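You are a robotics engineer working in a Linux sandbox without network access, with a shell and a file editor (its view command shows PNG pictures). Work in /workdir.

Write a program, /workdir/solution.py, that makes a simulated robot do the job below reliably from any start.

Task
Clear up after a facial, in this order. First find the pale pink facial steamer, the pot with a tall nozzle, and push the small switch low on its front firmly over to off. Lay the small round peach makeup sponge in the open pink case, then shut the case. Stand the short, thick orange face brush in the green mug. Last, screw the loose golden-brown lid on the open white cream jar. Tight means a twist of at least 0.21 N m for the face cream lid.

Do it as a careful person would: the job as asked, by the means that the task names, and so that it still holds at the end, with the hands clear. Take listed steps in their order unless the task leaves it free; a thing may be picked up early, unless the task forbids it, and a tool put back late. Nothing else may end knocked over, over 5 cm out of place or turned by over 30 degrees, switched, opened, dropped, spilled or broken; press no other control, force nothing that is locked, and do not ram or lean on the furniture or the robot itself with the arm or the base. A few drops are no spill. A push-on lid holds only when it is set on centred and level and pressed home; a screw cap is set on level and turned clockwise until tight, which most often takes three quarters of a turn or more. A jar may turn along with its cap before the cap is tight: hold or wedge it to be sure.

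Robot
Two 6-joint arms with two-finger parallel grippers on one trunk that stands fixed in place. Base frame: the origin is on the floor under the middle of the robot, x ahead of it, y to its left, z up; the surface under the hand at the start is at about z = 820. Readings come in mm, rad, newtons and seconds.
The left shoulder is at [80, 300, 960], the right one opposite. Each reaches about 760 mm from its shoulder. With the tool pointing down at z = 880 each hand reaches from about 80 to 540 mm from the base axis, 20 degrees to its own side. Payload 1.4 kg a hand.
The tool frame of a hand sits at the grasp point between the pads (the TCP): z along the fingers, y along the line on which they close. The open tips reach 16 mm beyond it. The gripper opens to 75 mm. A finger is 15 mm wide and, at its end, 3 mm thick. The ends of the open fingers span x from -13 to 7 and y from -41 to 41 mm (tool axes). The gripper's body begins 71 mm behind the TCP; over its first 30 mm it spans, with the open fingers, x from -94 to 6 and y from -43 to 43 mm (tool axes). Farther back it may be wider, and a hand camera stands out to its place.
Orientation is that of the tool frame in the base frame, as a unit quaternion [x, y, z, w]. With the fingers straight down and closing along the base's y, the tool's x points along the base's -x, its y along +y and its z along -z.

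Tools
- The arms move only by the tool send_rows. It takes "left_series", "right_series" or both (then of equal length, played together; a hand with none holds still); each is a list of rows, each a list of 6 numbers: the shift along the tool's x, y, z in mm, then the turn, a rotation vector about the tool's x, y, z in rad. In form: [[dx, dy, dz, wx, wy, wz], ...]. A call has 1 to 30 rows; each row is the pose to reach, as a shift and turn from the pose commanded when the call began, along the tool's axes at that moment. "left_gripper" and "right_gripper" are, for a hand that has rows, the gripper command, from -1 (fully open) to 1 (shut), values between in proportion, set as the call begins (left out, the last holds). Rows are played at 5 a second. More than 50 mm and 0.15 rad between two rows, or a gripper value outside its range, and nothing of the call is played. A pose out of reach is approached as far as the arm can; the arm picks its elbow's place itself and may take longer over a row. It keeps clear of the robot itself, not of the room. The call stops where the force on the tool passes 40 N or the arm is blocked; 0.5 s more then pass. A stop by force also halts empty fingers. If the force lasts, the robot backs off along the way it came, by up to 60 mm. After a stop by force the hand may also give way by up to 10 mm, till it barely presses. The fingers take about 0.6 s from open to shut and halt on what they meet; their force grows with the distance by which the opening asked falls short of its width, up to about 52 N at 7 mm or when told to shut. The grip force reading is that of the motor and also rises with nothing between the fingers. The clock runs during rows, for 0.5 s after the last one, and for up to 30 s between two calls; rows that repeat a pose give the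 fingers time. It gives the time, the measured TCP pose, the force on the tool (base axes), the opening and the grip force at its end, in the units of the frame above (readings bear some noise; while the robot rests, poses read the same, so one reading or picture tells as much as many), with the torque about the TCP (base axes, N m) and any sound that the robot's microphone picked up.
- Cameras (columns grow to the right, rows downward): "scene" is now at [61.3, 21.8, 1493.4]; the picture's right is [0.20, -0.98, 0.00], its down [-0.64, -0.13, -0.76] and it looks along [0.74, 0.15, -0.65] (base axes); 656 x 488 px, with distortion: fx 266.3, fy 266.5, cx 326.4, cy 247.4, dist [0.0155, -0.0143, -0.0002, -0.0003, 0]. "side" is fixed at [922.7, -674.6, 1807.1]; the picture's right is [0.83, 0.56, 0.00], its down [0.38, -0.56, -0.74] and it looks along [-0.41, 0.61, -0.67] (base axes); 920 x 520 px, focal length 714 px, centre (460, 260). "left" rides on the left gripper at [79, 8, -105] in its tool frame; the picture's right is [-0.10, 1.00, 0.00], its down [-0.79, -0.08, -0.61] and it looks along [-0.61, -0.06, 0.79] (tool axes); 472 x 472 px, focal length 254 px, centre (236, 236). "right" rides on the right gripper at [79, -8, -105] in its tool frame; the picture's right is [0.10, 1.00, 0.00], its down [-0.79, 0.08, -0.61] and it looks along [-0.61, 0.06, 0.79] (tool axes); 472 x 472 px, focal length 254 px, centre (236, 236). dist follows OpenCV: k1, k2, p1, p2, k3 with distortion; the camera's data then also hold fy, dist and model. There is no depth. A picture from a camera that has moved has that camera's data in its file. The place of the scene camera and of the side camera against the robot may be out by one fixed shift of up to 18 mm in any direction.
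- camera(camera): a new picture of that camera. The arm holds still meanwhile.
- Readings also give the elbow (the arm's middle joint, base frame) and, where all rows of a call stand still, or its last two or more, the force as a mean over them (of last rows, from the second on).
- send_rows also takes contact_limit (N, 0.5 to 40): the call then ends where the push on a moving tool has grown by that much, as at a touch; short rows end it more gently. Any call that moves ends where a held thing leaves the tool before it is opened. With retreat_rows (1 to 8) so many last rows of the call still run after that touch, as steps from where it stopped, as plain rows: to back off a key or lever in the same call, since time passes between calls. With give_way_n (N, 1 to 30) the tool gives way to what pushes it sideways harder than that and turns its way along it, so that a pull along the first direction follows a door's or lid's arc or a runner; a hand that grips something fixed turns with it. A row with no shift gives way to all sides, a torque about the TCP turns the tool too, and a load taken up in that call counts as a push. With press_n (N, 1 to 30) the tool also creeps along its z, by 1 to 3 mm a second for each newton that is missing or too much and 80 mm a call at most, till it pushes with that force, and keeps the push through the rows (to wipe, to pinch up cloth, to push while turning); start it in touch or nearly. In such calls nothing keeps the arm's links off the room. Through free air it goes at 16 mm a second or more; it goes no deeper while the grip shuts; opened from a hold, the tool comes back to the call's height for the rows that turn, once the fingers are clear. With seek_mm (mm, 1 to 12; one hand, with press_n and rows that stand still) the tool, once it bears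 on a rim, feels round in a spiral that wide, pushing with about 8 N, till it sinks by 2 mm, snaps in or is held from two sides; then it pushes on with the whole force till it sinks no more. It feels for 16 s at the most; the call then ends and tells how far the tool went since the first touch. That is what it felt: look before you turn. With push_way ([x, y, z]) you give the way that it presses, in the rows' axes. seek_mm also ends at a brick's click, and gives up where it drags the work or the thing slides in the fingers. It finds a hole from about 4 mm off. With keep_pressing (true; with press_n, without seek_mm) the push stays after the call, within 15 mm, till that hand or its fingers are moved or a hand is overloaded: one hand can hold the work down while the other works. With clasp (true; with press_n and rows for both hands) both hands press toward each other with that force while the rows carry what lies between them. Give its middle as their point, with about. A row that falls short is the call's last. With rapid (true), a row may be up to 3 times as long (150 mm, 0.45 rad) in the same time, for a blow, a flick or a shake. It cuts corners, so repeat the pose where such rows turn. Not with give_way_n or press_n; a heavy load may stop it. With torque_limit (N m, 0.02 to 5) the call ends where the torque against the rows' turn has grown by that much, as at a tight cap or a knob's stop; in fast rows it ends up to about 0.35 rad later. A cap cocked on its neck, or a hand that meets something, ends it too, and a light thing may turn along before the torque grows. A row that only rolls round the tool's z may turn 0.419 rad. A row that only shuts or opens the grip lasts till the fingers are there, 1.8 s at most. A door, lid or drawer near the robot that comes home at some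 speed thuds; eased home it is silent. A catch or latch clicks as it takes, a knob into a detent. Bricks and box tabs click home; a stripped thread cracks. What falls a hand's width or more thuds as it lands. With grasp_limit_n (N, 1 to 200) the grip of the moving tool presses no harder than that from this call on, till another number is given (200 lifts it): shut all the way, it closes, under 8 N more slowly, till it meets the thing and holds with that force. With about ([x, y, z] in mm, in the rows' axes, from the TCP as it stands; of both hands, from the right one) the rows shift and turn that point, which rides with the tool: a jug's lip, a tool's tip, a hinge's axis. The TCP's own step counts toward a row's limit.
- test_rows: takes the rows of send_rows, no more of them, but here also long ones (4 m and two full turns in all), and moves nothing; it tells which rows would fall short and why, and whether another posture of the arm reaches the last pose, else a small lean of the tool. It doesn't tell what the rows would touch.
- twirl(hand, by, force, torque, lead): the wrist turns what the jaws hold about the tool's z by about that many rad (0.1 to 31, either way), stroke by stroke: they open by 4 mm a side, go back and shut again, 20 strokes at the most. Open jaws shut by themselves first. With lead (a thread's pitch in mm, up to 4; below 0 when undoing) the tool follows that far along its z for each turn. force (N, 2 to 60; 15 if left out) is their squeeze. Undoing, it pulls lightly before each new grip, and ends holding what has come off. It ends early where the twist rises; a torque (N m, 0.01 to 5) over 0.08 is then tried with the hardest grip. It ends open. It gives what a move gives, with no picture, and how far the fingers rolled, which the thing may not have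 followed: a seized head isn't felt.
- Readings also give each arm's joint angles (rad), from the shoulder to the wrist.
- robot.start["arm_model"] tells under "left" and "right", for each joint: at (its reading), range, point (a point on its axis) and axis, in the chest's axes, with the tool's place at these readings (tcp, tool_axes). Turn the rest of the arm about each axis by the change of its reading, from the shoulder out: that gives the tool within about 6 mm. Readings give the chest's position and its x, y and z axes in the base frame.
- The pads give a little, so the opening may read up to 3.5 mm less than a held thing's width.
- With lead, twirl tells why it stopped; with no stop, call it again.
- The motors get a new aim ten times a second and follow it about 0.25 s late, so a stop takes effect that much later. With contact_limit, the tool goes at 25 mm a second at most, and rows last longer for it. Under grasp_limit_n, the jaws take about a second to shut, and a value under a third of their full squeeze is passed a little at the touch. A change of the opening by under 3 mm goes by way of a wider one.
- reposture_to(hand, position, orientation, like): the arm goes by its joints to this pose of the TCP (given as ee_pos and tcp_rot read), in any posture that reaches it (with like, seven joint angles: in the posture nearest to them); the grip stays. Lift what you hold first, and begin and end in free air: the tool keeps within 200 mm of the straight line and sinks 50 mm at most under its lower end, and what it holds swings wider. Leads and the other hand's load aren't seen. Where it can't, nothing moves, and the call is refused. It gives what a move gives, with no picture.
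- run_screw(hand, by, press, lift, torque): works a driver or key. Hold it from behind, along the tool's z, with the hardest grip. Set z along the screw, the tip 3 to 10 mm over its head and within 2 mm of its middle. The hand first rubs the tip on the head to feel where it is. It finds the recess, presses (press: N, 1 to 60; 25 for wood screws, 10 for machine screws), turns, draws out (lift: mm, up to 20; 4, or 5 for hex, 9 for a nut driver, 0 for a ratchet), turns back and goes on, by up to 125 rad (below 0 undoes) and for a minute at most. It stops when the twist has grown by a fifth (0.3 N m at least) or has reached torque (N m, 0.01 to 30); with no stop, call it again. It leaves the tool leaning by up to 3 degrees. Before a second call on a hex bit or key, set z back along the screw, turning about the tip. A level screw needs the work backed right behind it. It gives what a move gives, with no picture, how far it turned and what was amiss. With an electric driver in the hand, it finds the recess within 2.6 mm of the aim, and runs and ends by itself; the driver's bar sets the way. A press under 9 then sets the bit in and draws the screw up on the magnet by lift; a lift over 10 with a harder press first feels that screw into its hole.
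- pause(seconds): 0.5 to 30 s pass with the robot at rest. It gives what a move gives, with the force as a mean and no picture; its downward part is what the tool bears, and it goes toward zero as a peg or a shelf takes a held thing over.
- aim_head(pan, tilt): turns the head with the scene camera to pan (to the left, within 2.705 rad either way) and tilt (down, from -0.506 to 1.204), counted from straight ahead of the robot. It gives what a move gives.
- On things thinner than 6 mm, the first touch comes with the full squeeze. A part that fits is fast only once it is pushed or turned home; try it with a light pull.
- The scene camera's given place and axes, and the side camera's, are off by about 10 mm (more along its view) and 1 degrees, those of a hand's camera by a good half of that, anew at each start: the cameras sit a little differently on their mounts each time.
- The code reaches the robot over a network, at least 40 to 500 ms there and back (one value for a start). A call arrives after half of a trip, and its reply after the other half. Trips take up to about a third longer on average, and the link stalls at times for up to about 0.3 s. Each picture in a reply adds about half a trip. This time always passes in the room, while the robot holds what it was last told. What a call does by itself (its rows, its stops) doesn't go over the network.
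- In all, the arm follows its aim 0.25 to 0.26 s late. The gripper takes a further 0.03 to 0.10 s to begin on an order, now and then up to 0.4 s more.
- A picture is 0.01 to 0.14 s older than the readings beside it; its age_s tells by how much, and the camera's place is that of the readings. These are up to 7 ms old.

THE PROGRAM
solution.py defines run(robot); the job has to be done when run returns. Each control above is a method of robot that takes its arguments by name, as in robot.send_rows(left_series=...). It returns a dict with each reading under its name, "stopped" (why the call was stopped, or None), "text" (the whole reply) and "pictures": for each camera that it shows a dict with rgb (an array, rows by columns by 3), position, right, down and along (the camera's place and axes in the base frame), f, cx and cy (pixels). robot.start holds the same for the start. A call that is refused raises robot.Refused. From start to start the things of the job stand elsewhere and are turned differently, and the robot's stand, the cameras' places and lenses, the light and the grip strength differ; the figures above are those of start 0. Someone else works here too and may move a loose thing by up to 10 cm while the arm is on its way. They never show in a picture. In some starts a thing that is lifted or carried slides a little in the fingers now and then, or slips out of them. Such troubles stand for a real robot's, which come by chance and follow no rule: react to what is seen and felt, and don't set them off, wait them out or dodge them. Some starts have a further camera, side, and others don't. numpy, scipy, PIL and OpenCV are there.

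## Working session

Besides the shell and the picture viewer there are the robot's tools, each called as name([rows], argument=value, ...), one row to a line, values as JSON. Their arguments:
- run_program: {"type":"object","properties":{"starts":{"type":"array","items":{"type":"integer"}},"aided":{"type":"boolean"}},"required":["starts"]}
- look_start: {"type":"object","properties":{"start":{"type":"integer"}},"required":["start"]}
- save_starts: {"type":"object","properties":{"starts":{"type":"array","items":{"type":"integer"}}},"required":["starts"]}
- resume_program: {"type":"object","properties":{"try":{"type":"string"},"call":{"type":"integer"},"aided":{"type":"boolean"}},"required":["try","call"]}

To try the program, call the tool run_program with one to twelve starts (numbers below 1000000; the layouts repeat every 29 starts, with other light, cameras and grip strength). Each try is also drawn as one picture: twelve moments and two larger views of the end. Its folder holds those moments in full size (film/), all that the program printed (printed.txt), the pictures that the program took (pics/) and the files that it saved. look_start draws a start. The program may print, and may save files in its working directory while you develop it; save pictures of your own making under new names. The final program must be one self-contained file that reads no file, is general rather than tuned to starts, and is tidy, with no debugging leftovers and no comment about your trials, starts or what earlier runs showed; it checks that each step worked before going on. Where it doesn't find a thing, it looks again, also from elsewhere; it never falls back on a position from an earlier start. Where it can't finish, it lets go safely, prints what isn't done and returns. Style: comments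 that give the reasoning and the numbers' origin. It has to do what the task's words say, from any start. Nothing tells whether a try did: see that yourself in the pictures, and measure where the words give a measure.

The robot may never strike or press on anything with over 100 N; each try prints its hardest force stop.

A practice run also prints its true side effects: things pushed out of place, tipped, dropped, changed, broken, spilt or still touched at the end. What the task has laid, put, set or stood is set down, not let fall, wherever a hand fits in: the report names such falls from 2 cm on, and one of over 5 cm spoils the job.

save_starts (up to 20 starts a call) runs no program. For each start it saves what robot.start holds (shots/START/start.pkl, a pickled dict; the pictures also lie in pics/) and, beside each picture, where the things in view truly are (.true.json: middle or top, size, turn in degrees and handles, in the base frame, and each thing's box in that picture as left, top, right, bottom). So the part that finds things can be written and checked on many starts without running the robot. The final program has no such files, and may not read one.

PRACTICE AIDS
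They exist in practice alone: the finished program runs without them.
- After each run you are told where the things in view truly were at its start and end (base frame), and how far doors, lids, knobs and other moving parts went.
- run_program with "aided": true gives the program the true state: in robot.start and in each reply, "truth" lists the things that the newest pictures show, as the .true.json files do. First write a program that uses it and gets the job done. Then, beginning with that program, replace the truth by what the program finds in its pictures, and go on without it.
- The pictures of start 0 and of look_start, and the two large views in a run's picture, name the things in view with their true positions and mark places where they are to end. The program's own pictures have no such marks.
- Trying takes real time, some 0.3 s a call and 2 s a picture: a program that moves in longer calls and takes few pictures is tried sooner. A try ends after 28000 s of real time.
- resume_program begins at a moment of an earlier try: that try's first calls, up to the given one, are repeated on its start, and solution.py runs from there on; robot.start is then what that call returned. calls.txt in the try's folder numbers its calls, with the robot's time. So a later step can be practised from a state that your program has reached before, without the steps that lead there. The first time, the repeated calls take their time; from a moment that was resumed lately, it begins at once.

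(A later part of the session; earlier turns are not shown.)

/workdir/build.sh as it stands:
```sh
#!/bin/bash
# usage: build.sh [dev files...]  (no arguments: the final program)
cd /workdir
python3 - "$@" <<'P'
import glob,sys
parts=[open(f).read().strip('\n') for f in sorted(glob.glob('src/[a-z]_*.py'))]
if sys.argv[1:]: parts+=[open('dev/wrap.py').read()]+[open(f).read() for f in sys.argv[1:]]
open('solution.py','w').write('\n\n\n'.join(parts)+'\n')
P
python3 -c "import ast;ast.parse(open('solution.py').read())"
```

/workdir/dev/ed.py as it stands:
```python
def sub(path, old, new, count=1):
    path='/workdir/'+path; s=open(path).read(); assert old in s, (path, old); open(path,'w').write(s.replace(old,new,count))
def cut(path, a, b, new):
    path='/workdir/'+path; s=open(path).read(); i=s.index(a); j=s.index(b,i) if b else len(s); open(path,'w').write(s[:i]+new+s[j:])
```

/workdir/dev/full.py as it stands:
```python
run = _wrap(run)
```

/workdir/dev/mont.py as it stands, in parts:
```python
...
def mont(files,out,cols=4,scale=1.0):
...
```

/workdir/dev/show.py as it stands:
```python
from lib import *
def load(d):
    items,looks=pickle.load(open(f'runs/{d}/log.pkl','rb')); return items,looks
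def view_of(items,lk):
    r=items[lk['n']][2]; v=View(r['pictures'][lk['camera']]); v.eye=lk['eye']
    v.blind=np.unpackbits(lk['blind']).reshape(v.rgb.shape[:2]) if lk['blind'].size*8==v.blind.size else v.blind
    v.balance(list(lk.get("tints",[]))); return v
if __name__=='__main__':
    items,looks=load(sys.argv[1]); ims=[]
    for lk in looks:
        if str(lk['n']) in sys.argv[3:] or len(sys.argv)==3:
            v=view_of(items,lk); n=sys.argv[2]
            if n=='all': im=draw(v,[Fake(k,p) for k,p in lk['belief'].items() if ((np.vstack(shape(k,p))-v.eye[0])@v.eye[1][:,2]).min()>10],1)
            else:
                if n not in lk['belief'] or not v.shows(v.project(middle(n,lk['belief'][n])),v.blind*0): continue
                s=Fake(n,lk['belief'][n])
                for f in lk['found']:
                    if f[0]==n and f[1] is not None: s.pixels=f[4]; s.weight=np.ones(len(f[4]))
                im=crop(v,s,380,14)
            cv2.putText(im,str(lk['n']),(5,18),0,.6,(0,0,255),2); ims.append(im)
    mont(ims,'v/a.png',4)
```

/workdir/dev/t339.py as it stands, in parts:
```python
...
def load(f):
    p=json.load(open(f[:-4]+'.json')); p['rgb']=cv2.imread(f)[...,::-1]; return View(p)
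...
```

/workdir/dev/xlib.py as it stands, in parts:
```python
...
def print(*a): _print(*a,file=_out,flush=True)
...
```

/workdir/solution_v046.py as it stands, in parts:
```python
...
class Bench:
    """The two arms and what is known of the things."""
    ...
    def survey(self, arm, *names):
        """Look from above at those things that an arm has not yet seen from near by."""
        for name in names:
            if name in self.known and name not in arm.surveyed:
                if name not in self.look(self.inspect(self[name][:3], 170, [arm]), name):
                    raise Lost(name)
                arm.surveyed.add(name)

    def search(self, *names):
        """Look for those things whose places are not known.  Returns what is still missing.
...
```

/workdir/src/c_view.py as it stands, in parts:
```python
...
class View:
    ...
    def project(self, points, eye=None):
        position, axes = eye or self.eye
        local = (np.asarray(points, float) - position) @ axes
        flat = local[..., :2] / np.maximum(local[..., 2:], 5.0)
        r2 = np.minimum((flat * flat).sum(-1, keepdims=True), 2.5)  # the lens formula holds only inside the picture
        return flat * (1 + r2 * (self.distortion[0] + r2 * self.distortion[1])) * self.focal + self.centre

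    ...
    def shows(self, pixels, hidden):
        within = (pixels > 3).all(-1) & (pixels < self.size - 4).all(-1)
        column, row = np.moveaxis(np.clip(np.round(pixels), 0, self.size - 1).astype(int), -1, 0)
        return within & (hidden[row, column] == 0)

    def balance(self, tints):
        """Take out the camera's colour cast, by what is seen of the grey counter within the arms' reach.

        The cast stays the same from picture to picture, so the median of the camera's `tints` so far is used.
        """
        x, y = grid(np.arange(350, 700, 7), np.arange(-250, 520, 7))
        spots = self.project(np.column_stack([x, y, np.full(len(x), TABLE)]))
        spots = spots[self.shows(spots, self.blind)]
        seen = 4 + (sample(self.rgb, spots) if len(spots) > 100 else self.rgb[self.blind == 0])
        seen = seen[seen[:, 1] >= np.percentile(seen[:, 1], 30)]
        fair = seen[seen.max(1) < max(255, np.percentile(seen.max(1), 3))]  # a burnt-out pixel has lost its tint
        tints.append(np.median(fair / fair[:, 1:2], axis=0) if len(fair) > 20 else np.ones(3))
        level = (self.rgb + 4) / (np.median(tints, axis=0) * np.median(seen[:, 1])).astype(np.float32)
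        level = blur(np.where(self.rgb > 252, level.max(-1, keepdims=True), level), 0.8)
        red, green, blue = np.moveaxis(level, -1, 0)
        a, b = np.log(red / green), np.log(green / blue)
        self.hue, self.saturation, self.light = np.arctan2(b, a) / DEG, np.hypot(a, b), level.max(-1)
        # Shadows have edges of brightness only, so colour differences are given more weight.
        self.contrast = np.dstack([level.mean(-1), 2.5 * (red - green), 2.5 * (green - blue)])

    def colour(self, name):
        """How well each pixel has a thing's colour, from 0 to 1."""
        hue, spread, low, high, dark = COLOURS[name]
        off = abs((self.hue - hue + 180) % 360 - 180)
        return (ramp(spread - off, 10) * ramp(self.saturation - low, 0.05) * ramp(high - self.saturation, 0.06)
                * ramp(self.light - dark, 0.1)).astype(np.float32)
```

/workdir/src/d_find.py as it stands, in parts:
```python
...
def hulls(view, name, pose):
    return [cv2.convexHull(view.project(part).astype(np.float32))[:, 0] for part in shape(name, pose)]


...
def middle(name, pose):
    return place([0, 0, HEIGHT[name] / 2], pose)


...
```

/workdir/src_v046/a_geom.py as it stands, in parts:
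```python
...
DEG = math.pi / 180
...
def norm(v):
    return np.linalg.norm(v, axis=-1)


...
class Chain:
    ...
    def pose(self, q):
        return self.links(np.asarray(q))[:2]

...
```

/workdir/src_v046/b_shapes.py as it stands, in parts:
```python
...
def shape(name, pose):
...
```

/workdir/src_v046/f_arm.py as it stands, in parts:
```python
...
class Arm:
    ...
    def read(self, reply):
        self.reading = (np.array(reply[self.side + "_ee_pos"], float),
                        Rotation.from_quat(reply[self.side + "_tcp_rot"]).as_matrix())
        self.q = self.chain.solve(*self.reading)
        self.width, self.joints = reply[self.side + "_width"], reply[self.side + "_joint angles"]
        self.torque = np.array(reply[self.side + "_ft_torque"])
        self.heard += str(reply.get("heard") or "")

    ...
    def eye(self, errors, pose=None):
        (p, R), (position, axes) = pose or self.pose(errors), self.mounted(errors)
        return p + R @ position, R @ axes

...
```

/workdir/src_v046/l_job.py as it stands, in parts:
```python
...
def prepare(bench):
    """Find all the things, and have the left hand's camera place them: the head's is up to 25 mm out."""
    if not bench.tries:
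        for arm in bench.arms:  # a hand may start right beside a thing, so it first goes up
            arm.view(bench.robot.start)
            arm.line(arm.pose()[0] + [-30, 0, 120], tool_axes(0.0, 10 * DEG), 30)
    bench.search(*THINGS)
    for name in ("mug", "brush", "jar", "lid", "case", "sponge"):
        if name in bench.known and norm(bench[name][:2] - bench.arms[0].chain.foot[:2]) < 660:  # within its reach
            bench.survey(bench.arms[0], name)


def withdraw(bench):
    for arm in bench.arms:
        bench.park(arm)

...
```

```bash
cd /workdir; cut -c1-230 runs/050_start339/out.txt | head -90; python3 - <<'E'
import pickle
items,looks=pickle.load(open('runs/050_start339/log.pkl','rb'))
last=None
for i,(n,k,r) in enumerate(items):
    for t in r.get('truth',[]):
        if t['name']=='face cream jar' and 'centre' in t and t['centre']!=last: last=t['centre']; print(i,n,last,r['left_ee_pos'])
E
```

```text
===== prepare #0
#3 travel left [ 360.1  300.  1030. ] q [-0. 84. 73. -0.  0.  0.] lean 12
#5 travel right [ 360.1 -300.  1030. ] q [-0. 84. 73. -0.  0.  0.] lean 12
#8 look scene  switch:0.86/0.88 sponge:0.95/1.00 case:0.96/0.92 brush:0.88/1.00 mug:0.95/0.92 lid:0.96/1.00 jar:0.79/0.79
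#8 travel left [ 400.7  430.9 1017.3] q [ 21.  78.  69. -11.   0.   0.] lean 20
#11 look left ('mug',) brush:0.63/0.60/13.2 brush:- mug:- mug:- switch:0.78/0.75/17.7
!!!!! #11 Lost('the mug is not where it was expected') ['prepare', 'survey']
#13 travel left [ 360.1  300.  1030. ] q [-0. 84. 73. -0.  0.  0.] lean 12
#16 look scene  brush:0.88/1.00/0.3 case:0.97/0.97/0.1 jar:0.83/0.83/0.4 lid:0.95/1.00/0.2 sponge:0.95/1.00/0.1 switch:0.85/0.86/0.2 mug:0.95/0.82
#16 travel left [399.9 428.6 979.7] q [ 21.  79.  79. -20.   0.   0.] lean 20
#19 look left ('mug',) brush:0.66/0.69/1.0 brush:0.66/0.69/1.0 mug:- mug:- switch:0.68/0.54/1.8
!!!!! #19 Lost('the mug is not where it was expected') ['prepare', 'survey']
#21 travel left [ 360.1  300.  1030. ] q [-0. 84. 73. -0.  0.  0.] lean 12
#24 look scene  brush:0.87/1.00/0.2 case:0.97/0.99/0.1 jar:0.73/0.73/0.2 jar:0.73/0.73/0.2 lid:0.95/1.00/0.2 sponge:0.96/1.00/0.2 switch:0.84/0.88/0.2 mug:0.95/0.88
#24 travel left [398.2 427.5 979.7] q [ 21.  79.  79. -20.   0.   0.] lean 20
#27 look left ('mug',) brush:0.87/0.87/1.8 mug:0.90/0.55/2.8 mug:- switch:0.84/0.80/2.2
#27 travel left [512.  177.  967.2] q [-15.  64.  65. -30.   0.   0.] lean 30
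#29 look left ('jar',) jar:- jar:- lid:0.99/0.97/5.3 sponge:- sponge:- switch:0.77/0.75/7.0
!!!!! #29 Lost('the jar is not where it was expected') ['prepare', 'survey']
#31 travel left [ 360.1  300.  1030. ] q [-0. 84. 73. -0.  0.  0.] lean 12
#34 look scene  brush:0.87/1.00/0.4 case:0.97/0.99/0.7 lid:0.94/1.00/0.5 mug:0.95/0.92/0.3 sponge:0.95/1.00/0.7 switch:0.82/0.88/0.8 jar:0.78/0.78
#34 travel left [506.9 177.  967.2] q [-15.  66.  66. -31.   0.   0.] lean 30
#37 look left ('jar',) jar:- jar:- lid:0.99/0.95/0.2 sponge:- sponge:- switch:- switch:-
!!!!! #37 Lost('the jar is not where it was expected') ['prepare', 'survey']
#39 travel left [ 360.1  300.  1030. ] q [-0. 84. 73. -0.  0.  0.] lean 12
#42 look scene  brush:0.87/1.00/0.3 case:0.97/0.96/0.4 lid:0.94/1.00/0.3 mug:0.95/0.91/0.4 sponge:0.95/1.00/0.4 switch:0.83/0.88/0.5 jar:0.80/0.80
#42 travel left [506.8 176.9 967.2] q [-15.  66.  66. -31.   0.   0.] lean 30
#45 look left ('jar',) jar:- jar:- lid:0.99/1.00/0.2 sponge:- sponge:- switch:- switch:-
!!!!! #45 Lost('the jar is not where it was expected') ['prepare', 'survey']
#47 travel left [ 360.1  300.  1030. ] q [-0. 84. 73. -0.  0.  0.] lean 12
#50 look scene  brush:0.87/1.00/0.3 case:0.97/0.99/0.5 lid:0.95/1.00/0.4 mug:0.95/0.94/0.1 sponge:0.95/1.00/0.4 switch:0.83/0.87/0.5 jar:0.76/0.76
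#50 travel left [507.2 176.9 967.2] q [-15.  66.  66. -31.   0.   0.] lean 30
#53 look left ('jar',) jar:- jar:- lid:0.99/0.95/0.3 sponge:- sponge:- switch:0.66/0.73/0.7 switch:0.66/0.73/0.7
!!!!! #53 Lost('the jar is not where it was expected') ['prepare', 'survey']
===== switch_off #54
#54 travel left [608.8 186.1 950.4] q [-12.  51.  51. -40.   0.   0.] lean 40
#56 look left ('switch',) sponge:- switch:0.60/0.64/0.4 switch:0.60/0.64/0.4
#56 travel left [646.7 165.7 858.2] q [-21.  43.  83. -99.  14. -82.] lean 60
#58 look left ('switch',) switch:0.83/0.69/1.4
!!!!! #60 Trouble('the hand met something') ['switch_off', 'approach', '_settle2', 'settle']
#61 travel left [645.4 166.4 858.7] q [-21.  44.  84. -99.  14. -82.] lean 60
#63 look left ('switch',) switch:0.84/0.79/0.3
!!!!! #65 Trouble('the hand met something') ['switch_off', 'approach', '_settle2', 'settle']
#66 travel left [645.1 166.4 858. ] q [-21.  44.  84. -99.  14. -82.] lean 60
#68 look left ('switch',) switch:0.71/0.75/0.1 switch:0.71/0.75/0.1
!!!!! #70 Trouble('the hand met something') ['switch_off', 'approach', '_settle2', 'settle']
#71 travel left [645.  166.5 858.2] q [-21.  44.  84. -99.  14. -82.] lean 60
#73 look left ('switch',) switch:0.85/0.82/0.2
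!!!!! #75 Trouble('the hand met something') ['switch_off', 'approach', '_settle2', 'settle']
#76 travel left [644.8 166.5 858.7] q [-21.  44.  84. -99.  14. -82.] lean 60
#78 look left ('switch',) switch:0.92/0.83/0.1
!!!!! #80 Trouble('the hand met something') ['switch_off', 'approach', '_settle2', 'settle']
#81 travel left [644.8 166.6 857.9] q [-21.  44.  84. -99.  14. -82.] lean 60
#83 look left ('switch',) switch:0.68/0.62/0.1 switch:0.68/0.62/0.1
!!!!! #85 Trouble('the hand met something') ['switch_off', 'approach', '_settle2', 'settle']
cpu 19.658285646
0 start [599.0, 156.0, 843.0] [398.3, 300.3, 885.0]
57 send_rows [600.0, 156.0, 843.0] [657.7, 163.8, 883.0]
59 send_rows [622.0, 149.0, 845.0] [681.6, 159.8, 884.0]
60 send_rows [623.0, 149.0, 845.0] [681.9, 159.0, 883.6]
61 send_rows [609.0, 153.0, 843.0] [648.7, 166.7, 891.7]
62 send_rows [613.0, 152.0, 844.0] [655.2, 162.4, 884.8]
64 send_rows [637.0, 145.0, 845.0] [680.6, 158.4, 884.5]
65 send_rows [638.0, 145.0, 845.0] [681.1, 158.6, 884.3]
66 send_rows [626.0, 149.0, 843.0] [650.6, 163.3, 898.6]
67 send_rows [630.0, 148.0, 847.0] [656.9, 162.2, 888.8]
69 send_rows [654.0, 142.0, 847.0] [681.0, 158.8, 888.0]
70 send_rows [655.0, 142.0, 846.0] [682.3, 158.5, 887.9]
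71 send_rows [644.0, 145.0, 843.0] [650.6, 166.5, 899.8]
72 send_rows [650.0, 146.0, 845.0] [658.3, 163.7, 892.5]
74 send_rows [669.0, 144.0, 847.0] [682.8, 156.9, 891.0]
75 send_rows [670.0, 144.0, 847.0] [683.2, 157.8, 890.7]
76 send_rows [661.0, 146.0, 843.0] [651.2, 163.2, 900.4]
77 send_rows [666.0, 145.0, 843.0] [655.7, 159.1, 892.6]
79 send_rows [694.0, 138.0, 843.0] [683.6, 156.0, 891.3]
80 send_rows [695.0, 139.0, 843.0] [683.8, 156.8, 891.0]
81 send_rows [687.0, 142.0, 843.0] [653.0, 164.5, 901.2]
82 send_rows [690.0, 141.0, 843.0] [654.5, 162.8, 880.3]
84 send_rows [701.0, 130.0, 843.0] [677.4, 162.7, 875.7]
```

View /workdir/runs/050_start339/film.png

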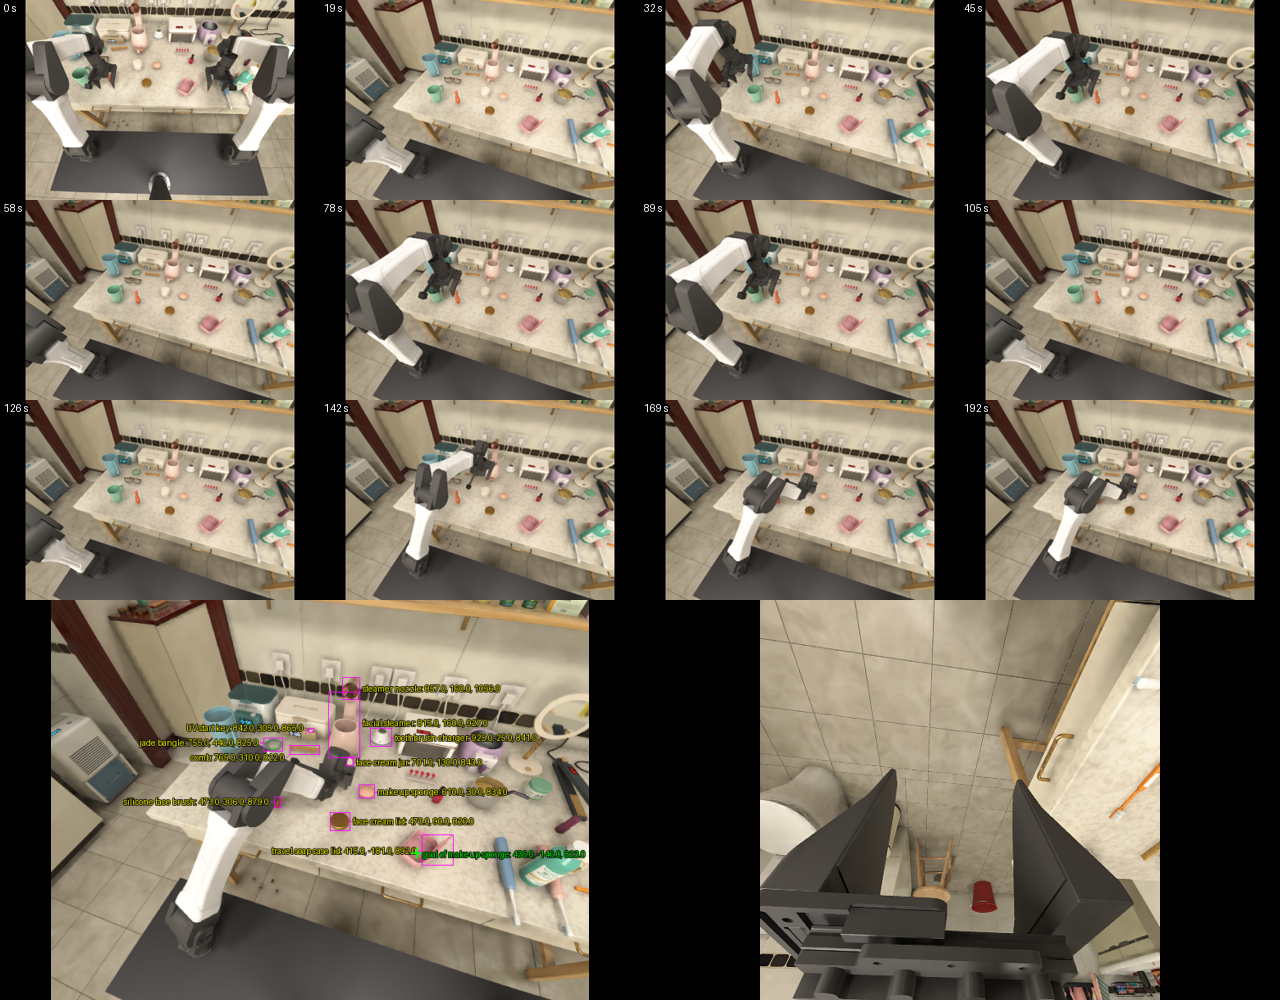

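```bash
cd /workdir; python3 - <<'E'
import sys; sys.path.insert(0,'dev')
from ed import sub
sub('src/l_job.py','''            bench.survey(bench.arms[0], name)
''','''            try:
                bench.survey(bench.arms[0], name)
            except Lost:  # moved, or lost in glare: its place has to be known for the hands to keep clear of it
                bench.known.remove(name)
                bench.search(name)
''')
E
cat > dev/glare.py <<'E'
_survey = Bench.survey
def _survey2(self, arm, *names):
    try: _survey(self, arm, *names)
    except Lost:
        if names != ('jar',) or 'brush' not in self.put_away: raise
        arm.surveyed.add('jar')
Bench.survey = _survey2
E
./build.sh dev/glare.py dev/full.py
```

```text
(no output)
```

run_program(starts=[339], aided=true)

```text
start 339: the program ran to its end; ended at 431 s after 195 calls; force stops 0; side effects: none; picture: runs/051_start339/film.png
truly, at the start (base frame, mm): steamer switch middle [726.0, 165.0, 836.0], turned to 9.0 degrees (shut -9.0, open 9.0); makeup sponge middle [610.0, 30.0, 834.0]; travel soap case top [436.0, -146.0, 823.0], turned 149.0 degrees; travel soap case lid middle [415.0, -181.0, 892.0], turned to 100.0 degrees (shut 0.0, open 140.0); silicone face brush middle [473.0, 306.0, 879.0], turned -63.0 degrees; mint mug top [459.0, 448.0, 824.0], turned -14.0 degrees; face cream jar middle [599.0, 156.0, 843.0], turned 158.0 degrees; electric toothbrush middle [419.0, -380.0, 840.0], turned -90.0 degrees; mouthwash bottle middle [450.0, -450.0, 904.0], turned -90.0 degrees; tooth mug middle [474.0, 444.0, 869.0], turned -14.0 degrees; travel soap case middle [436.0, -146.0, 838.0], turned 149.0 degrees; mouthwash cap middle [450.0, -450.0, 982.0],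 turned -90.0 degrees; electric toothbrush middle [429.0, -495.0, 840.0], turned -90.0 degrees; face cream lid middle [470.0, 90.0, 826.0], turned -90.0 degrees; nail polish cap middle [650.0, -200.0, 858.0], turned -90.0 degrees; folded glasses middle [650.0, 420.0, 841.0], turned -85.0 degrees
truly, at the end (base frame, mm): steamer switch middle [726.0, 165.0, 836.0], turned to -9.0 degrees (shut -9.0, open 9.0); makeup sponge middle [437.0, -144.0, 838.0]; travel soap case top [439.0, -143.0, 823.0], turned 150.0 degrees; travel soap case lid middle [439.0, -142.0, 859.0], turned to -0.0 degrees (shut 0.0, open 140.0); silicone face brush middle [473.0, 306.0, 879.0], turned -63.0 degrees; mint mug top [459.0, 448.0, 824.0], turned -14.0 degrees; face cream jar middle [599.0, 156.0, 843.0], turned 158.0 degrees; tooth mug middle [474.0, 444.0, 869.0], turned -14.0 degrees; face cream lid middle [470.0, 90.0, 826.0], turned -90.0 degrees; folded glasses middle [650.0, 420.0, 841.0], turned -85.0 degrees; mouthwash cap middle [450.0, -450.0, 982.0], turned -90.0 degrees; mouthwash bottle middle [450.0, -450.0, 904.0], turned -90.0 degrees; hand soap pump middle [509.0, -550.0, 975.0], slid to -0.0 (shut 0.0, open 12.0); left bench drawer middle [560.0, 396.0, 669.0], slid to 0.0 (shut 0.0, open 400.0); comb middle [765.0, 310.0, 822.0], turned -82.0 degrees; toothbrush middle [450.0, -651.0, 827.0], turned -90.0 degrees
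truly, parts that move: steamer switch turns from -9 (shut) to 9 (open) degrees: 9 at the start, -9 to 9 on the way, -9 at the end; travel soap case lid turns from 0 (shut) to 140 (open) degrees: 100 at the start, -0 to 100 on the way, -0 at the end; hand soap pump slides from 0 (shut) to 12 (open) mm: -0 at the start, -0 to -0 on the way, -0 at the end; left bench drawer slides from 0 (shut) to 400 (open) mm: 0 at the start, 0 to 0 on the way, 0 at the end; steamer nozzle turns from 0 (shut) to 45 (open) degrees: -0 at the start, -0 to -0 on the way, -0 at the end; UV start key slides from 0 (shut) to 3 (open) mm: -0 at the start, -0 to -0 on the way, -0 at the end; middle bench drawer slides from 0 (shut) to 400 (open) mm: 0 at the start, 0 to 0 on the way, 0 at the end; UV steriliser lid turns from 0 (shut) to 100 (open) degrees: -0 at the start, -0 to -0 on the way, -0 at the end
! 114 the brush is not where it was expected
! 127 the brush is not where it was expected
! 140 the brush is not where it was expected
! 163 the brush is not where it was expected
! 181 the brush is not where it was expected
! 194 the brush is not where it was expected
Not done: stand the brush in the mug; screw the lid tight on the jar; draw the hands clear.  Stopped because the brush is not where it was expected.
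```

```bash
cd /workdir; grep -n -A60 '===== stand_brush' runs/051_start339/out.txt | cut -c1-200 | grep -v settle| head -44; python3 dev/show.py 051_start339 brush
```

```text
71:===== stand_brush #106
72-#106 travel left [443.1 296.7 977. ] q [ -1.  75.  74. -19.   0.   0.] lean 20
73-#106 travel right [ 360.1 -300.  1030. ] q [-0. 84. 73. -0.  0.  0.] lean 12
74-#111 look left ('brush',) brush:- brush:- jar:- jar:- mug:-
75-#112 travel left [ 416.9  297.1 1001.3] q [ -0.  80.  75. -15.   0.   0.] lean 20
76-#114 look left ('brush',) brush:- brush:- jar:- lid:0.98/1.00/0.8 mug:0.81/0.54/0.8 mug:- switch:-
77-!!!!! #114 Lost('the brush is not where it was expected') ['stand_brush', 'fetch', 'pick', 'take', 'approach']
78-#115 travel left [423.  428.2 992.9] q [ 19.  74.  70. -15.   0.   0.] lean 20
79-#117 look left ('mug',) mug:- mug:- switch:0.71/0.77/0.3
80-    brush_inside -> False
81-#118 travel left [ 360.1  300.  1030. ] q [-0. 84. 73. -0.  0.  0.] lean 12
82-#121 look scene  case:0.97/1.00/1.4 jar:0.83/0.83/0.5 lid:0.95/1.00/0.7 mug:0.95/0.89/0.5 switch:0.86/0.88/0.7 brush:0.87/1.00
83-#121 travel left [442.4 295.9 976.9] q [ -1.  75.  74. -19.   0.   1.] lean 20
84-#124 look left ('brush',) brush:- brush:- jar:- jar:- mug:0.93/0.57/0.4
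85-#125 travel left [ 416.   296.3 1001.1] q [ -1.  80.  76. -15.   0.   0.] lean 20
86-#127 look left ('brush',) brush:- brush:- jar:- lid:0.98/1.00/0.5 mug:0.89/0.48/0.3 mug:- switch:0.61/0.72/0.4
87-!!!!! #127 Lost('the brush is not where it was expected') ['stand_brush', 'fetch', 'pick', 'take', 'approach']
88-#128 travel left [422.9 428.5 992.9] q [ 19.  74.  70. -15.   0.   0.] lean 20
89-#130 look left ('mug',) mug:- mug:- switch:0.57/0.56/0.1
90-    brush_inside -> False
91-#131 travel left [ 360.1  300.  1030. ] q [-0. 84. 73. -0.  0.  0.] lean 12
92-#134 look scene  case:0.98/1.00/0.1 jar:0.84/0.84/0.1 lid:0.95/1.00/0.1 mug:0.95/0.94/0.2 switch:0.86/0.88/0.1 brush:0.87/1.00
93-#134 travel left [442.1 296.1 976.9] q [ -1.  75.  74. -19.   0.   1.] lean 20
94-    DROPPED ['mug']
95-#137 look left ('brush',) brush:- brush:- jar:- jar:- mug:0.90/0.44/0.0
96-#138 travel left [ 416.   296.5 1001.2] q [ -1.  80.  76. -15.   0.   0.] lean 20
97-#140 look left ('brush',) brush:- brush:- jar:- lid:0.98/1.00/0.1 mug:0.89/0.50/0.1 mug:- switch:0.64/0.63/0.2
98-!!!!! #140 Lost('the brush is not where it was expected') ['stand_brush', 'fetch', 'pick', 'take', 'approach']
99-#141 travel left [423.  428.6 992.8] q [ 20.  74.  69. -15.   0.   0.] lean 20
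100-#143 look left ('mug',) mug:- mug:- switch:0.70/0.74/0.1
101-    brush_inside -> False
102-#144 travel left [ 360.1  300.  1030. ] q [-0. 84. 73. -0.  0.  0.] lean 12
103-#147 look scene  case:0.97/1.00/0.1 jar:0.79/0.79/0.1 lid:0.95/1.00/0.1 mug:0.95/0.88/0.1 switch:0.86/0.88/0.1 brush:0.87/1.00
104-#147 travel left [442.2 296.4 976.9] q [ -1.  75.  74. -19.   0.   1.] lean 20
105-#150 look left ('brush',) brush:- brush:- jar:- jar:- mug:0.93/0.51/0.3
106-#151 travel left [ 415.9  296.7 1001.2] q [ -1.  80.  76. -15.   0.   0.] lean 20
107-#153 look left ('brush',) brush:0.59/1.00/0.8 jar:- lid:0.98/1.00/0.4 mug:0.93/0.51/0.3 mug:- switch:0.74/0.75/0.4
108-#153 travel left [441.9 297.2 976.8] q [ -0.  75.  74. -19.   0.   0.] lean 20
109-#155 look left ('brush',) brush:- brush:- jar:- jar:- lid:0.71/1.00/0.1 mug:0.94/0.56/0.1
110-#156 travel left [ 415.5  297.5 1001.1] q [ -0.  81.  76. -15.   0.   0.] lean 20
111-#158 look left ('brush',) brush:0.63/1.00/0.4 jar:- lid:0.98/1.00/0.1 mug:0.93/0.50/0.2 mug:- switch:0.77/0.74/0.2
112-#158 travel left [441.6 297.1 976.9] q [ -0.  75.  74. -19.   0.   0.] lean 20
113-#160 look left ('brush',) brush:- brush:- jar:- jar:- lid:0.71/1.00/0.0 mug:0.91/0.58/0.2
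114-#161 travel left [ 415.2  297.4 1001.1] q [ -0.  81.  76. -15.   0.   0.] lean 20
```

View /workdir/v/a.png

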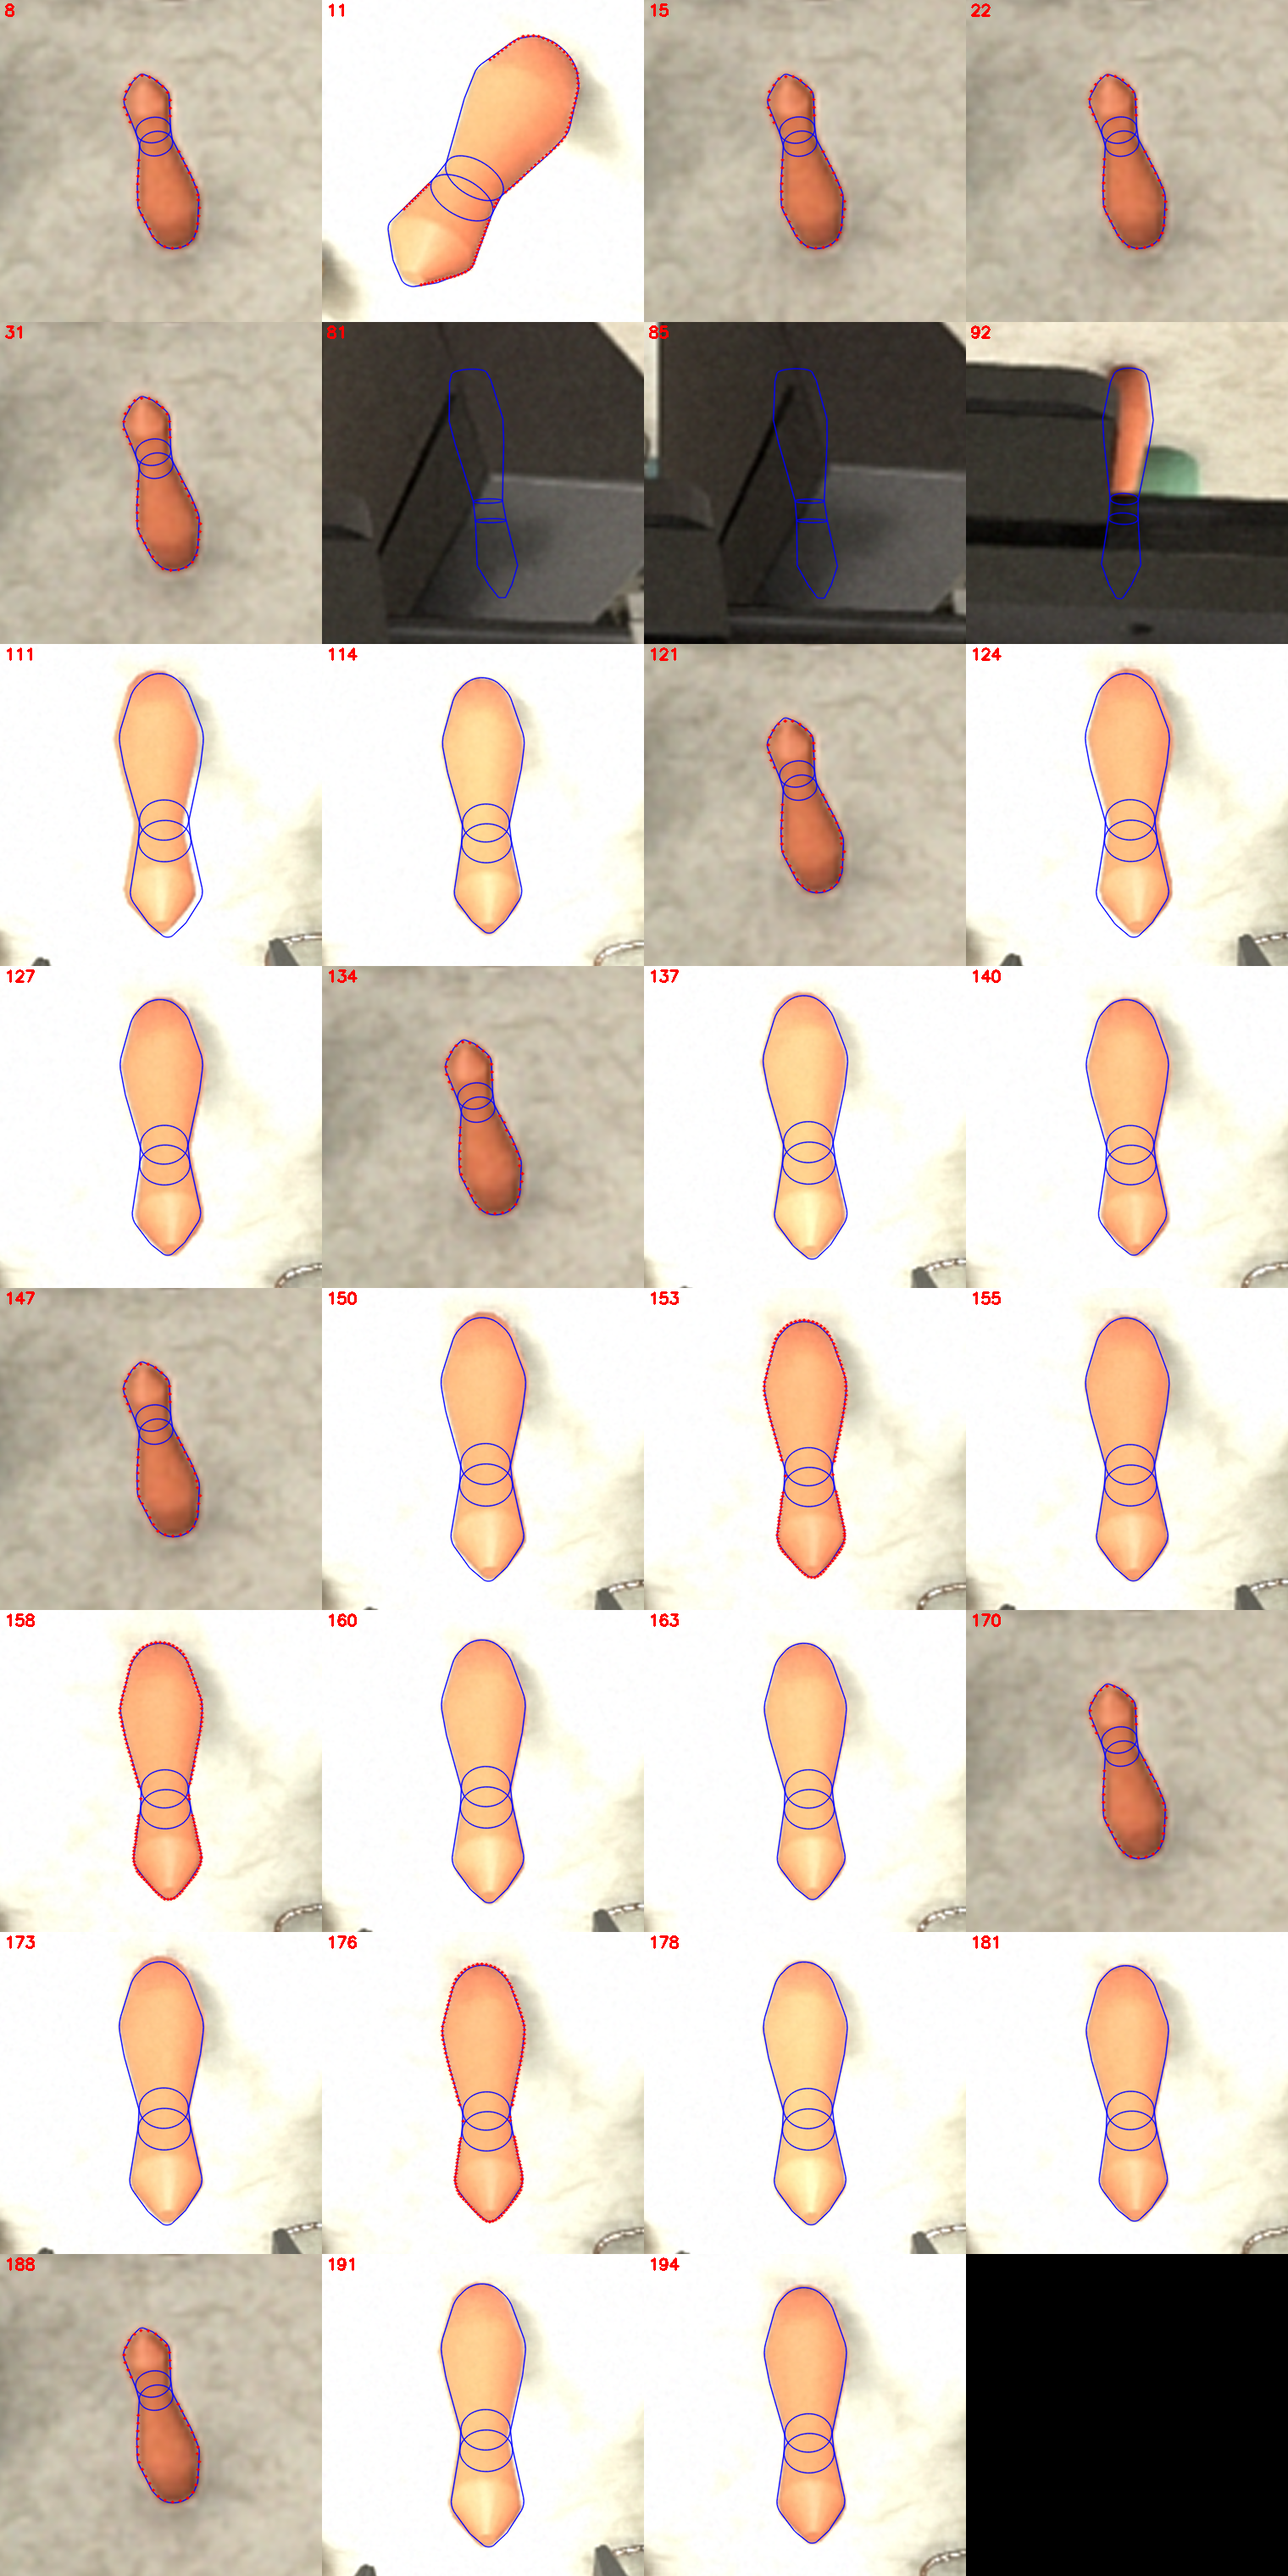

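```bash
cd /workdir; python3 - <<'E'
import sys; sys.path.insert(0,'dev')
from ed import sub
sub('src/c_view.py','''        self.hue, self.saturation, self.light = np.arctan2(b, a) / DEG, np.hypot(a, b), level.max(-1)
''','''        self.saturation, self.light = np.hypot(a, b), level.max(-1)
        # Where its strongest channel is burnt out, a pixel may keep as little as a third of its red against green.
        self.hues = np.arctan2(b, [a, np.where(self.burnt, 3 * a, a)]) / DEG
''')
sub('src/c_view.py','''        off = abs((self.hue - hue + 180) % 360 - 180)
''','''        off = abs((self.hues - hue + 180) % 360 - 180).min(0)
''')
E
grep -n "\.hue\b" src/*.py; ls runs/*/log.pkl | wc -l
cat > dev/reg.py <<'E'
"""old (src_v046) against new detection on logged bright pictures"""
import glob,pickle,sys,numpy as np
def mod(d):
    g={}
    for f in sorted(glob.glob(f'/workdir/{d}/[a-y]_*.py')): exec(compile(open(f).read(),f,'exec'),g)
    return g
O,N=mod('src_v046'),mod('src')
res=[]
for f in sorted(sum([glob.glob(f'runs/{p}*/log.pkl') for p in sys.argv[1:]],[])):
    items,looks=pickle.load(open(f,'rb'))
    for lk in looks:
        pic=items[lk['n']][2]['pictures'][lk['camera']]
        if (pic['rgb'].max(-1)>252).mean()<0.06: continue
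        out=[]
        for G in (O,N):
            v=G['View'](pic); v.eye=lk['eye']; v.blind=np.unpackbits(lk['blind']).reshape(v.rgb.shape[:2]); v.balance(list(lk.get('tints',[])))
            r={}
            for name in {x[0] for x in lk['found']}&set(lk['belief']):
                p=lk['belief'][name]
                if name=='jar' and 'jar' not in __import__('os').environ.get('WITH',''): continue
                s=G['find'](v,name,p,45,v.blind); r[name]=(G['merit'](s), s and np.linalg.norm(s.pose[:3]-p[:3]))
            out.append(r)
        for name in out[0]: res.append((f.split('/')[1],lk['n'],lk['camera'],name,*out[0][name],*out[1][name]))
for name in sorted({r[3] for r in res}):
    R=[r for r in res if r[3]==name]; both=[r for r in R if r[4] and r[6]]
    print(name,len(R),'found old/new',sum(r[4]>0 for r in R),sum(r[6]>0 for r in R),'merit %.2f %.2f'%(np.mean([r[4] for r in both]),np.mean([r[6] for r in both])),'err %.2f %.2f'%(np.mean([r[5] for r in both]),np.mean([r[7] for r in both])))
    for r in R:
        if r[4]>r[6]+0.1 or (r[6] and r[7]>(r[5] or 3)+2.5): print('    ',*[round(x,2) if isinstance(x,float) else x for x in r])
E
time python3 dev/reg.py 039 040 041 043 050 051
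```

```text
134
brush 45 found old/new 29 45 merit 1.82 1.89 err 1.59 1.65
case 120 found old/new 93 93 merit 1.76 1.78 err 1.54 1.51
lid 141 found old/new 139 139 merit 1.95 1.95 err 1.26 1.26
mug 52 found old/new 39 42 merit 1.62 1.65 err 3.44 3.45
     051_start339 111 left mug 0.0 None 1.41 11.48
sponge 33 found old/new 26 28 merit 1.88 1.89 err 3.24 3.19
     050_start339 56 left sponge 0.0 None 1.45 6.95
switch 149 found old/new 114 140 merit 1.64 1.65 err 4.64 4.66
     051_start339 18 left switch 0.0 None 1.23 8.56
     051_start339 117 left switch 0.0 None 1.5 16.93
     051_start339 127 left switch 0.0 None 1.4 6.28
     051_start339 130 left switch 0.0 None 1.33 13.32
     051_start339 143 left switch 0.0 None 1.51 13.46
     051_start339 153 left switch 0.0 None 1.56 7.8
     051_start339 158 left switch 0.0 None 1.6 8.31
     051_start339 163 left switch 0.0 None 1.26 8.38
     051_start339 184 left switch 0.0 None 1.41 13.42
real	1m26.644s
user	1m21.024s
sys	0m1.817s
```

```bash
cd /workdir; ./build.sh dev/glare.py dev/full.py
```

```text
(no output)
```

run_program(starts=[339], aided=true)

```text
start 339: the program ran to its end; ended at 629 s after 289 calls; force stops 0; side effects: none; picture: runs/052_start339/film.png
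truly, at the start (base frame, mm): steamer switch middle [726.0, 165.0, 836.0], turned to 9.0 degrees (shut -9.0, open 9.0); makeup sponge middle [610.0, 30.0, 834.0]; travel soap case top [436.0, -146.0, 823.0], turned 149.0 degrees; travel soap case lid middle [415.0, -181.0, 892.0], turned to 100.0 degrees (shut 0.0, open 140.0); silicone face brush middle [473.0, 306.0, 879.0], turned -63.0 degrees; mint mug top [459.0, 448.0, 824.0], turned -14.0 degrees; face cream jar middle [599.0, 156.0, 843.0], turned 158.0 degrees; electric toothbrush middle [419.0, -380.0, 840.0], turned -90.0 degrees; mouthwash bottle middle [450.0, -450.0, 904.0], turned -90.0 degrees; tooth mug middle [474.0, 444.0, 869.0], turned -14.0 degrees; travel soap case middle [436.0, -146.0, 838.0], turned 149.0 degrees; mouthwash cap middle [450.0, -450.0, 982.0], turned -90.0 degrees; electric toothbrush middle [429.0, -495.0, 840.0], turned -90.0 degrees; face cream lid middle [470.0, 90.0, 826.0], turned -90.0 degrees; nail polish cap middle [650.0, -200.0, 858.0], turned -90.0 degrees; folded glasses middle [650.0, 420.0, 841.0], turned -85.0 degrees
truly, at the end (base frame, mm): steamer switch middle [726.0, 165.0, 836.0], turned to -9.0 degrees (shut -9.0, open 9.0); makeup sponge middle [437.0, -145.0, 838.0]; travel soap case top [438.0, -144.0, 823.0], turned 149.0 degrees; travel soap case lid middle [438.0, -144.0, 859.0], turned to -0.0 degrees (shut 0.0, open 140.0); silicone face brush middle [460.0, 450.0, 883.0], turned -62.0 degrees; face cream jar middle [599.0, 156.0, 843.0], turned 158.0 degrees; face cream lid middle [527.0, 188.0, 826.0], turned -79.0 degrees; tooth mug middle [474.0, 444.0, 869.0], turned -14.0 degrees; folded glasses middle [650.0, 420.0, 841.0],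 turned -85.0 degrees; comb middle [765.0, 310.0, 822.0], turned -82.0 degrees; left bench drawer middle [560.0, 396.0, 669.0], slid to 0.0 (shut 0.0, open 400.0); facial steamer middle [814.0, 160.0, 927.0], turned -90.0 degrees; travel soap case middle [438.0, -144.0, 838.0], turned 149.0 degrees; jade bangle middle [755.0, 440.0, 825.0], turned -90.0 degrees; mouthwash cap middle [450.0, -450.0, 982.0], turned -90.0 degrees; mouthwash bottle middle [450.0, -450.0, 904.0], turned -90.0 degrees
truly, parts that move: steamer switch turns from -9 (shut) to 9 (open) degrees: 9 at the start, -9 to 9 on the way, -9 at the end; travel soap case lid turns from 0 (shut) to 140 (open) degrees: 100 at the start, -0 to 100 on the way, -0 at the end; hand soap pump slides from 0 (shut) to 12 (open) mm: -0 at the start, -0 to -0 on the way, -0 at the end; left bench drawer slides from 0 (shut) to 400 (open) mm: 0 at the start, 0 to 0 on the way, 0 at the end; steamer nozzle turns from 0 (shut) to 45 (open) degrees: -0 at the start, -0 to -0 on the way, -0 at the end; UV start key slides from 0 (shut) to 3 (open) mm: -0 at the start, -0 to -0 on the way, -0 at the end; middle bench drawer slides from 0 (shut) to 400 (open) mm: 0 at the start, 0 to 0 on the way, 0 at the end
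! 137 the jar is not where it was expected
! 167 the jar is not where it was expected
! 193 the jar is not where it was expected
! 228 the jar is not where it was expected
! 254 the jar is not where it was expected
! 283 the jar is not where it was expected
Not done: screw the lid tight on the jar; draw the hands clear.  Stopped because the jar is not where it was expected.
```

```bash
cd /workdir; grep -A45 '===== screw_lid' runs/052_start339/out.txt | cut -c1-170 | grep -v settle| head -34; cat > dev/jarpics.py <<'E'
from show import *
items,looks=load(sys.argv[1]); ims=[]
for lk in looks:
    if lk['camera']!='left' or 'jar' not in lk['belief']: continue
    v=view_of(items,lk); p=lk['belief']['jar']
    if not v.shows(v.project(middle('jar',p)),v.blind) or norm(p[:3]-v.eye[0])>330: continue
    r=np.vstack(hulls(v,'jar',p)); c=(r.min(0)+r.max(0))/2; h=(r.max(0)-r.min(0)).max()/2+25; k=300/(2*h)
    M=np.float32([[k,0,150-k*c[0]],[0,k,150-k*c[1]]])
    im=cv2.warpAffine(np.clip(255-(255-v.rgb[...,::-1])*2,0,255).astype(np.uint8),M,(300,300),flags=cv2.INTER_CUBIC)
    for hh in hulls(v,'jar',p):
        for q in hh[::2]: cv2.circle(im,tuple(((q-c)*k+150).astype(int).tolist()),1,(255,0,0),-1)
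    cv2.putText(im,str(lk['n']),(5,18),0,.6,(0,0,255),2); ims.append(im)
print(len(ims)); mont(ims[:15],'v/a.png',5)
E
python3 dev/jarpics.py 052_start339
```

```text
===== screw_lid #119
#119 travel left [428.4  97.5 890.8] q [-29.  75.  99. -59.  -1.  -1.] lean 35
#121 look left ('lid',) jar:0.58/0.58/0.4 jar:- lid:0.98/1.00/0.3
#124 look left ('lid',) lid:0.98/1.00/0.0
#132 lid None [444.8  86.6 839.8] F [ 0.2  0.2 -3.4] Tz -0.02 w 59.9 gap [-0.06, 0.98, -0.19, 0.01, 0.01, 0.22] [(459, 93, 845, -91, 1), (599, 156, 843, 158, 0)] 111
#132 travel left [579.6 144.6 937. ] q [-21.  45.  40. -24.  22.  35.] lean 35
#134 look left ('jar',) lid:0.97/0.98 jar:- jar:- switch:0.73/0.57/1.6
    held [ 1.2  0.  11.5] [-34.8  -0. ] w 59.9
#135 travel left [522.6 165.4 955. ] q [-16.  61.  63. -31.   0.   0.] lean 30
#137 look left ('jar',) lid:0.97/1.00 jar:- jar:-
    held [ 1.1  0.1 11.5] [-35.    0.2] w 59.9
!!!!! #137 Lost('the jar is not where it was expected') ['screw_lid', 'seat_lid', 'approach']
#137 travel left [492.9 185.1 884.7] q [-15.  69.  92. -58.   0.  -0.] lean 35
#138 lid None [496.8 185.2 866.2] F [ 4.6 -1.9 -0.2] Tz 0.05 w 59.9 gap [0.41, 1.0, 0.82, -1.01, -0.69, -0.6] [(511, 193, 872, -76, 1), (599, 156, 843, 158, 0)] 126
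#139 lid None [510.7 180.9 828.4] F [-1.3 -0.   2.1] Tz 0.07 w 59.9 gap [0.2, -0.59, 0.25, -0.45, -0.17, -0.34] [(525, 189, 835, -76, 1), (599, 156, 843, 158, 0)] 126
#140 lid None [513.5 179.8 819.5] F [-3.3  0.6  1.8] Tz -0.01 w 59.9 gap [-0.06, -0.92, -0.26, -0.39, 0.18, 0.1] [(528, 188, 827, -76, 1), (599, 156, 843, 158, 0)] 126
#143 look left ('lid',) lid:0.98/1.00/0.8
#144 travel left [ 360.1  300.  1030. ] q [-0. 84. 73. -0.  0.  0.] lean 12
#147 look scene  case:0.97/1.00/0.8 lid:0.94/1.00/0.8 mug:0.87/0.91/0.4 switch:0.85/0.87/1.0 jar:0.78/0.78
#147 travel left [482.5 184.7 890.9] q [-16.  72.  94. -58.   3.   5.] lean 35
#150 look left ('lid',) jar:- jar:- lid:0.98/1.00/0.1
#154 look left ('lid',) lid:0.98/0.98/0.2
#162 lid None [500.6 182.  842.7] F [ 3.4 -0.7 -2.1] Tz -0.05 w 58.5 gap [-0.15, 0.89, 0.18, 0.43, 0.34, 0.12] [(515, 191, 849, -77, 1), (599, 156, 843, 158, 0)] 125
#162 travel left [579.3 144.4 937.7] q [-21.  44.  39. -23.  22.  35.] lean 35
#164 look left ('jar',) lid:0.97/0.97 jar:- jar:- switch:0.81/0.64/0.2
    held [ 1.3  0.1 10.9] [-34.9   0.1] w 58.5
#165 travel left [523.1 164.9 955.7] q [-16.  61.  62. -31.   0.   0.] lean 30
#167 look left ('jar',) lid:0.97/1.00 jar:- jar:-
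    held [ 1.2  0.2 11. ] [-34.9   0.1] w 58.5
!!!!! #167 Lost('the jar is not where it was expected') ['screw_lid', 'seat_lid', 'approach']
#167 travel left [490.  183.3 884.4] q [-16.  69.  93. -58.   4.   5.] lean 35
#168 lid None [494.7 185.3 865.9] F [ 5.4 -1.9 -0.1] Tz -0.06 w 58.5 gap [0.01, 0.84, 0.32, -0.41, 0.42, 0.42] [(509, 192, 872, -77, 1), (599, 156, 843, 158, 0)] 125
#169 lid None [507.5 180.  828.3] F [-1.5  0.4  1.6] Tz -0.08 w 58.5 gap [-0.11, -0.58, 0.13, -0.32, 0.64, 0.63] [(522, 188, 836, -77, 0), (599, 156, 843, 158, 0)] 125
#170 lid None [510.1 180.7 819.4] F [-3.   1.2  2.5] Tz -0.14 w 58.5 gap [-0.05, -0.8, 0.1, -0.46, 0.22, 0.38] [(525, 189, 827, -77, 1), (599, 156, 843, 158, 0)] 125
28
```

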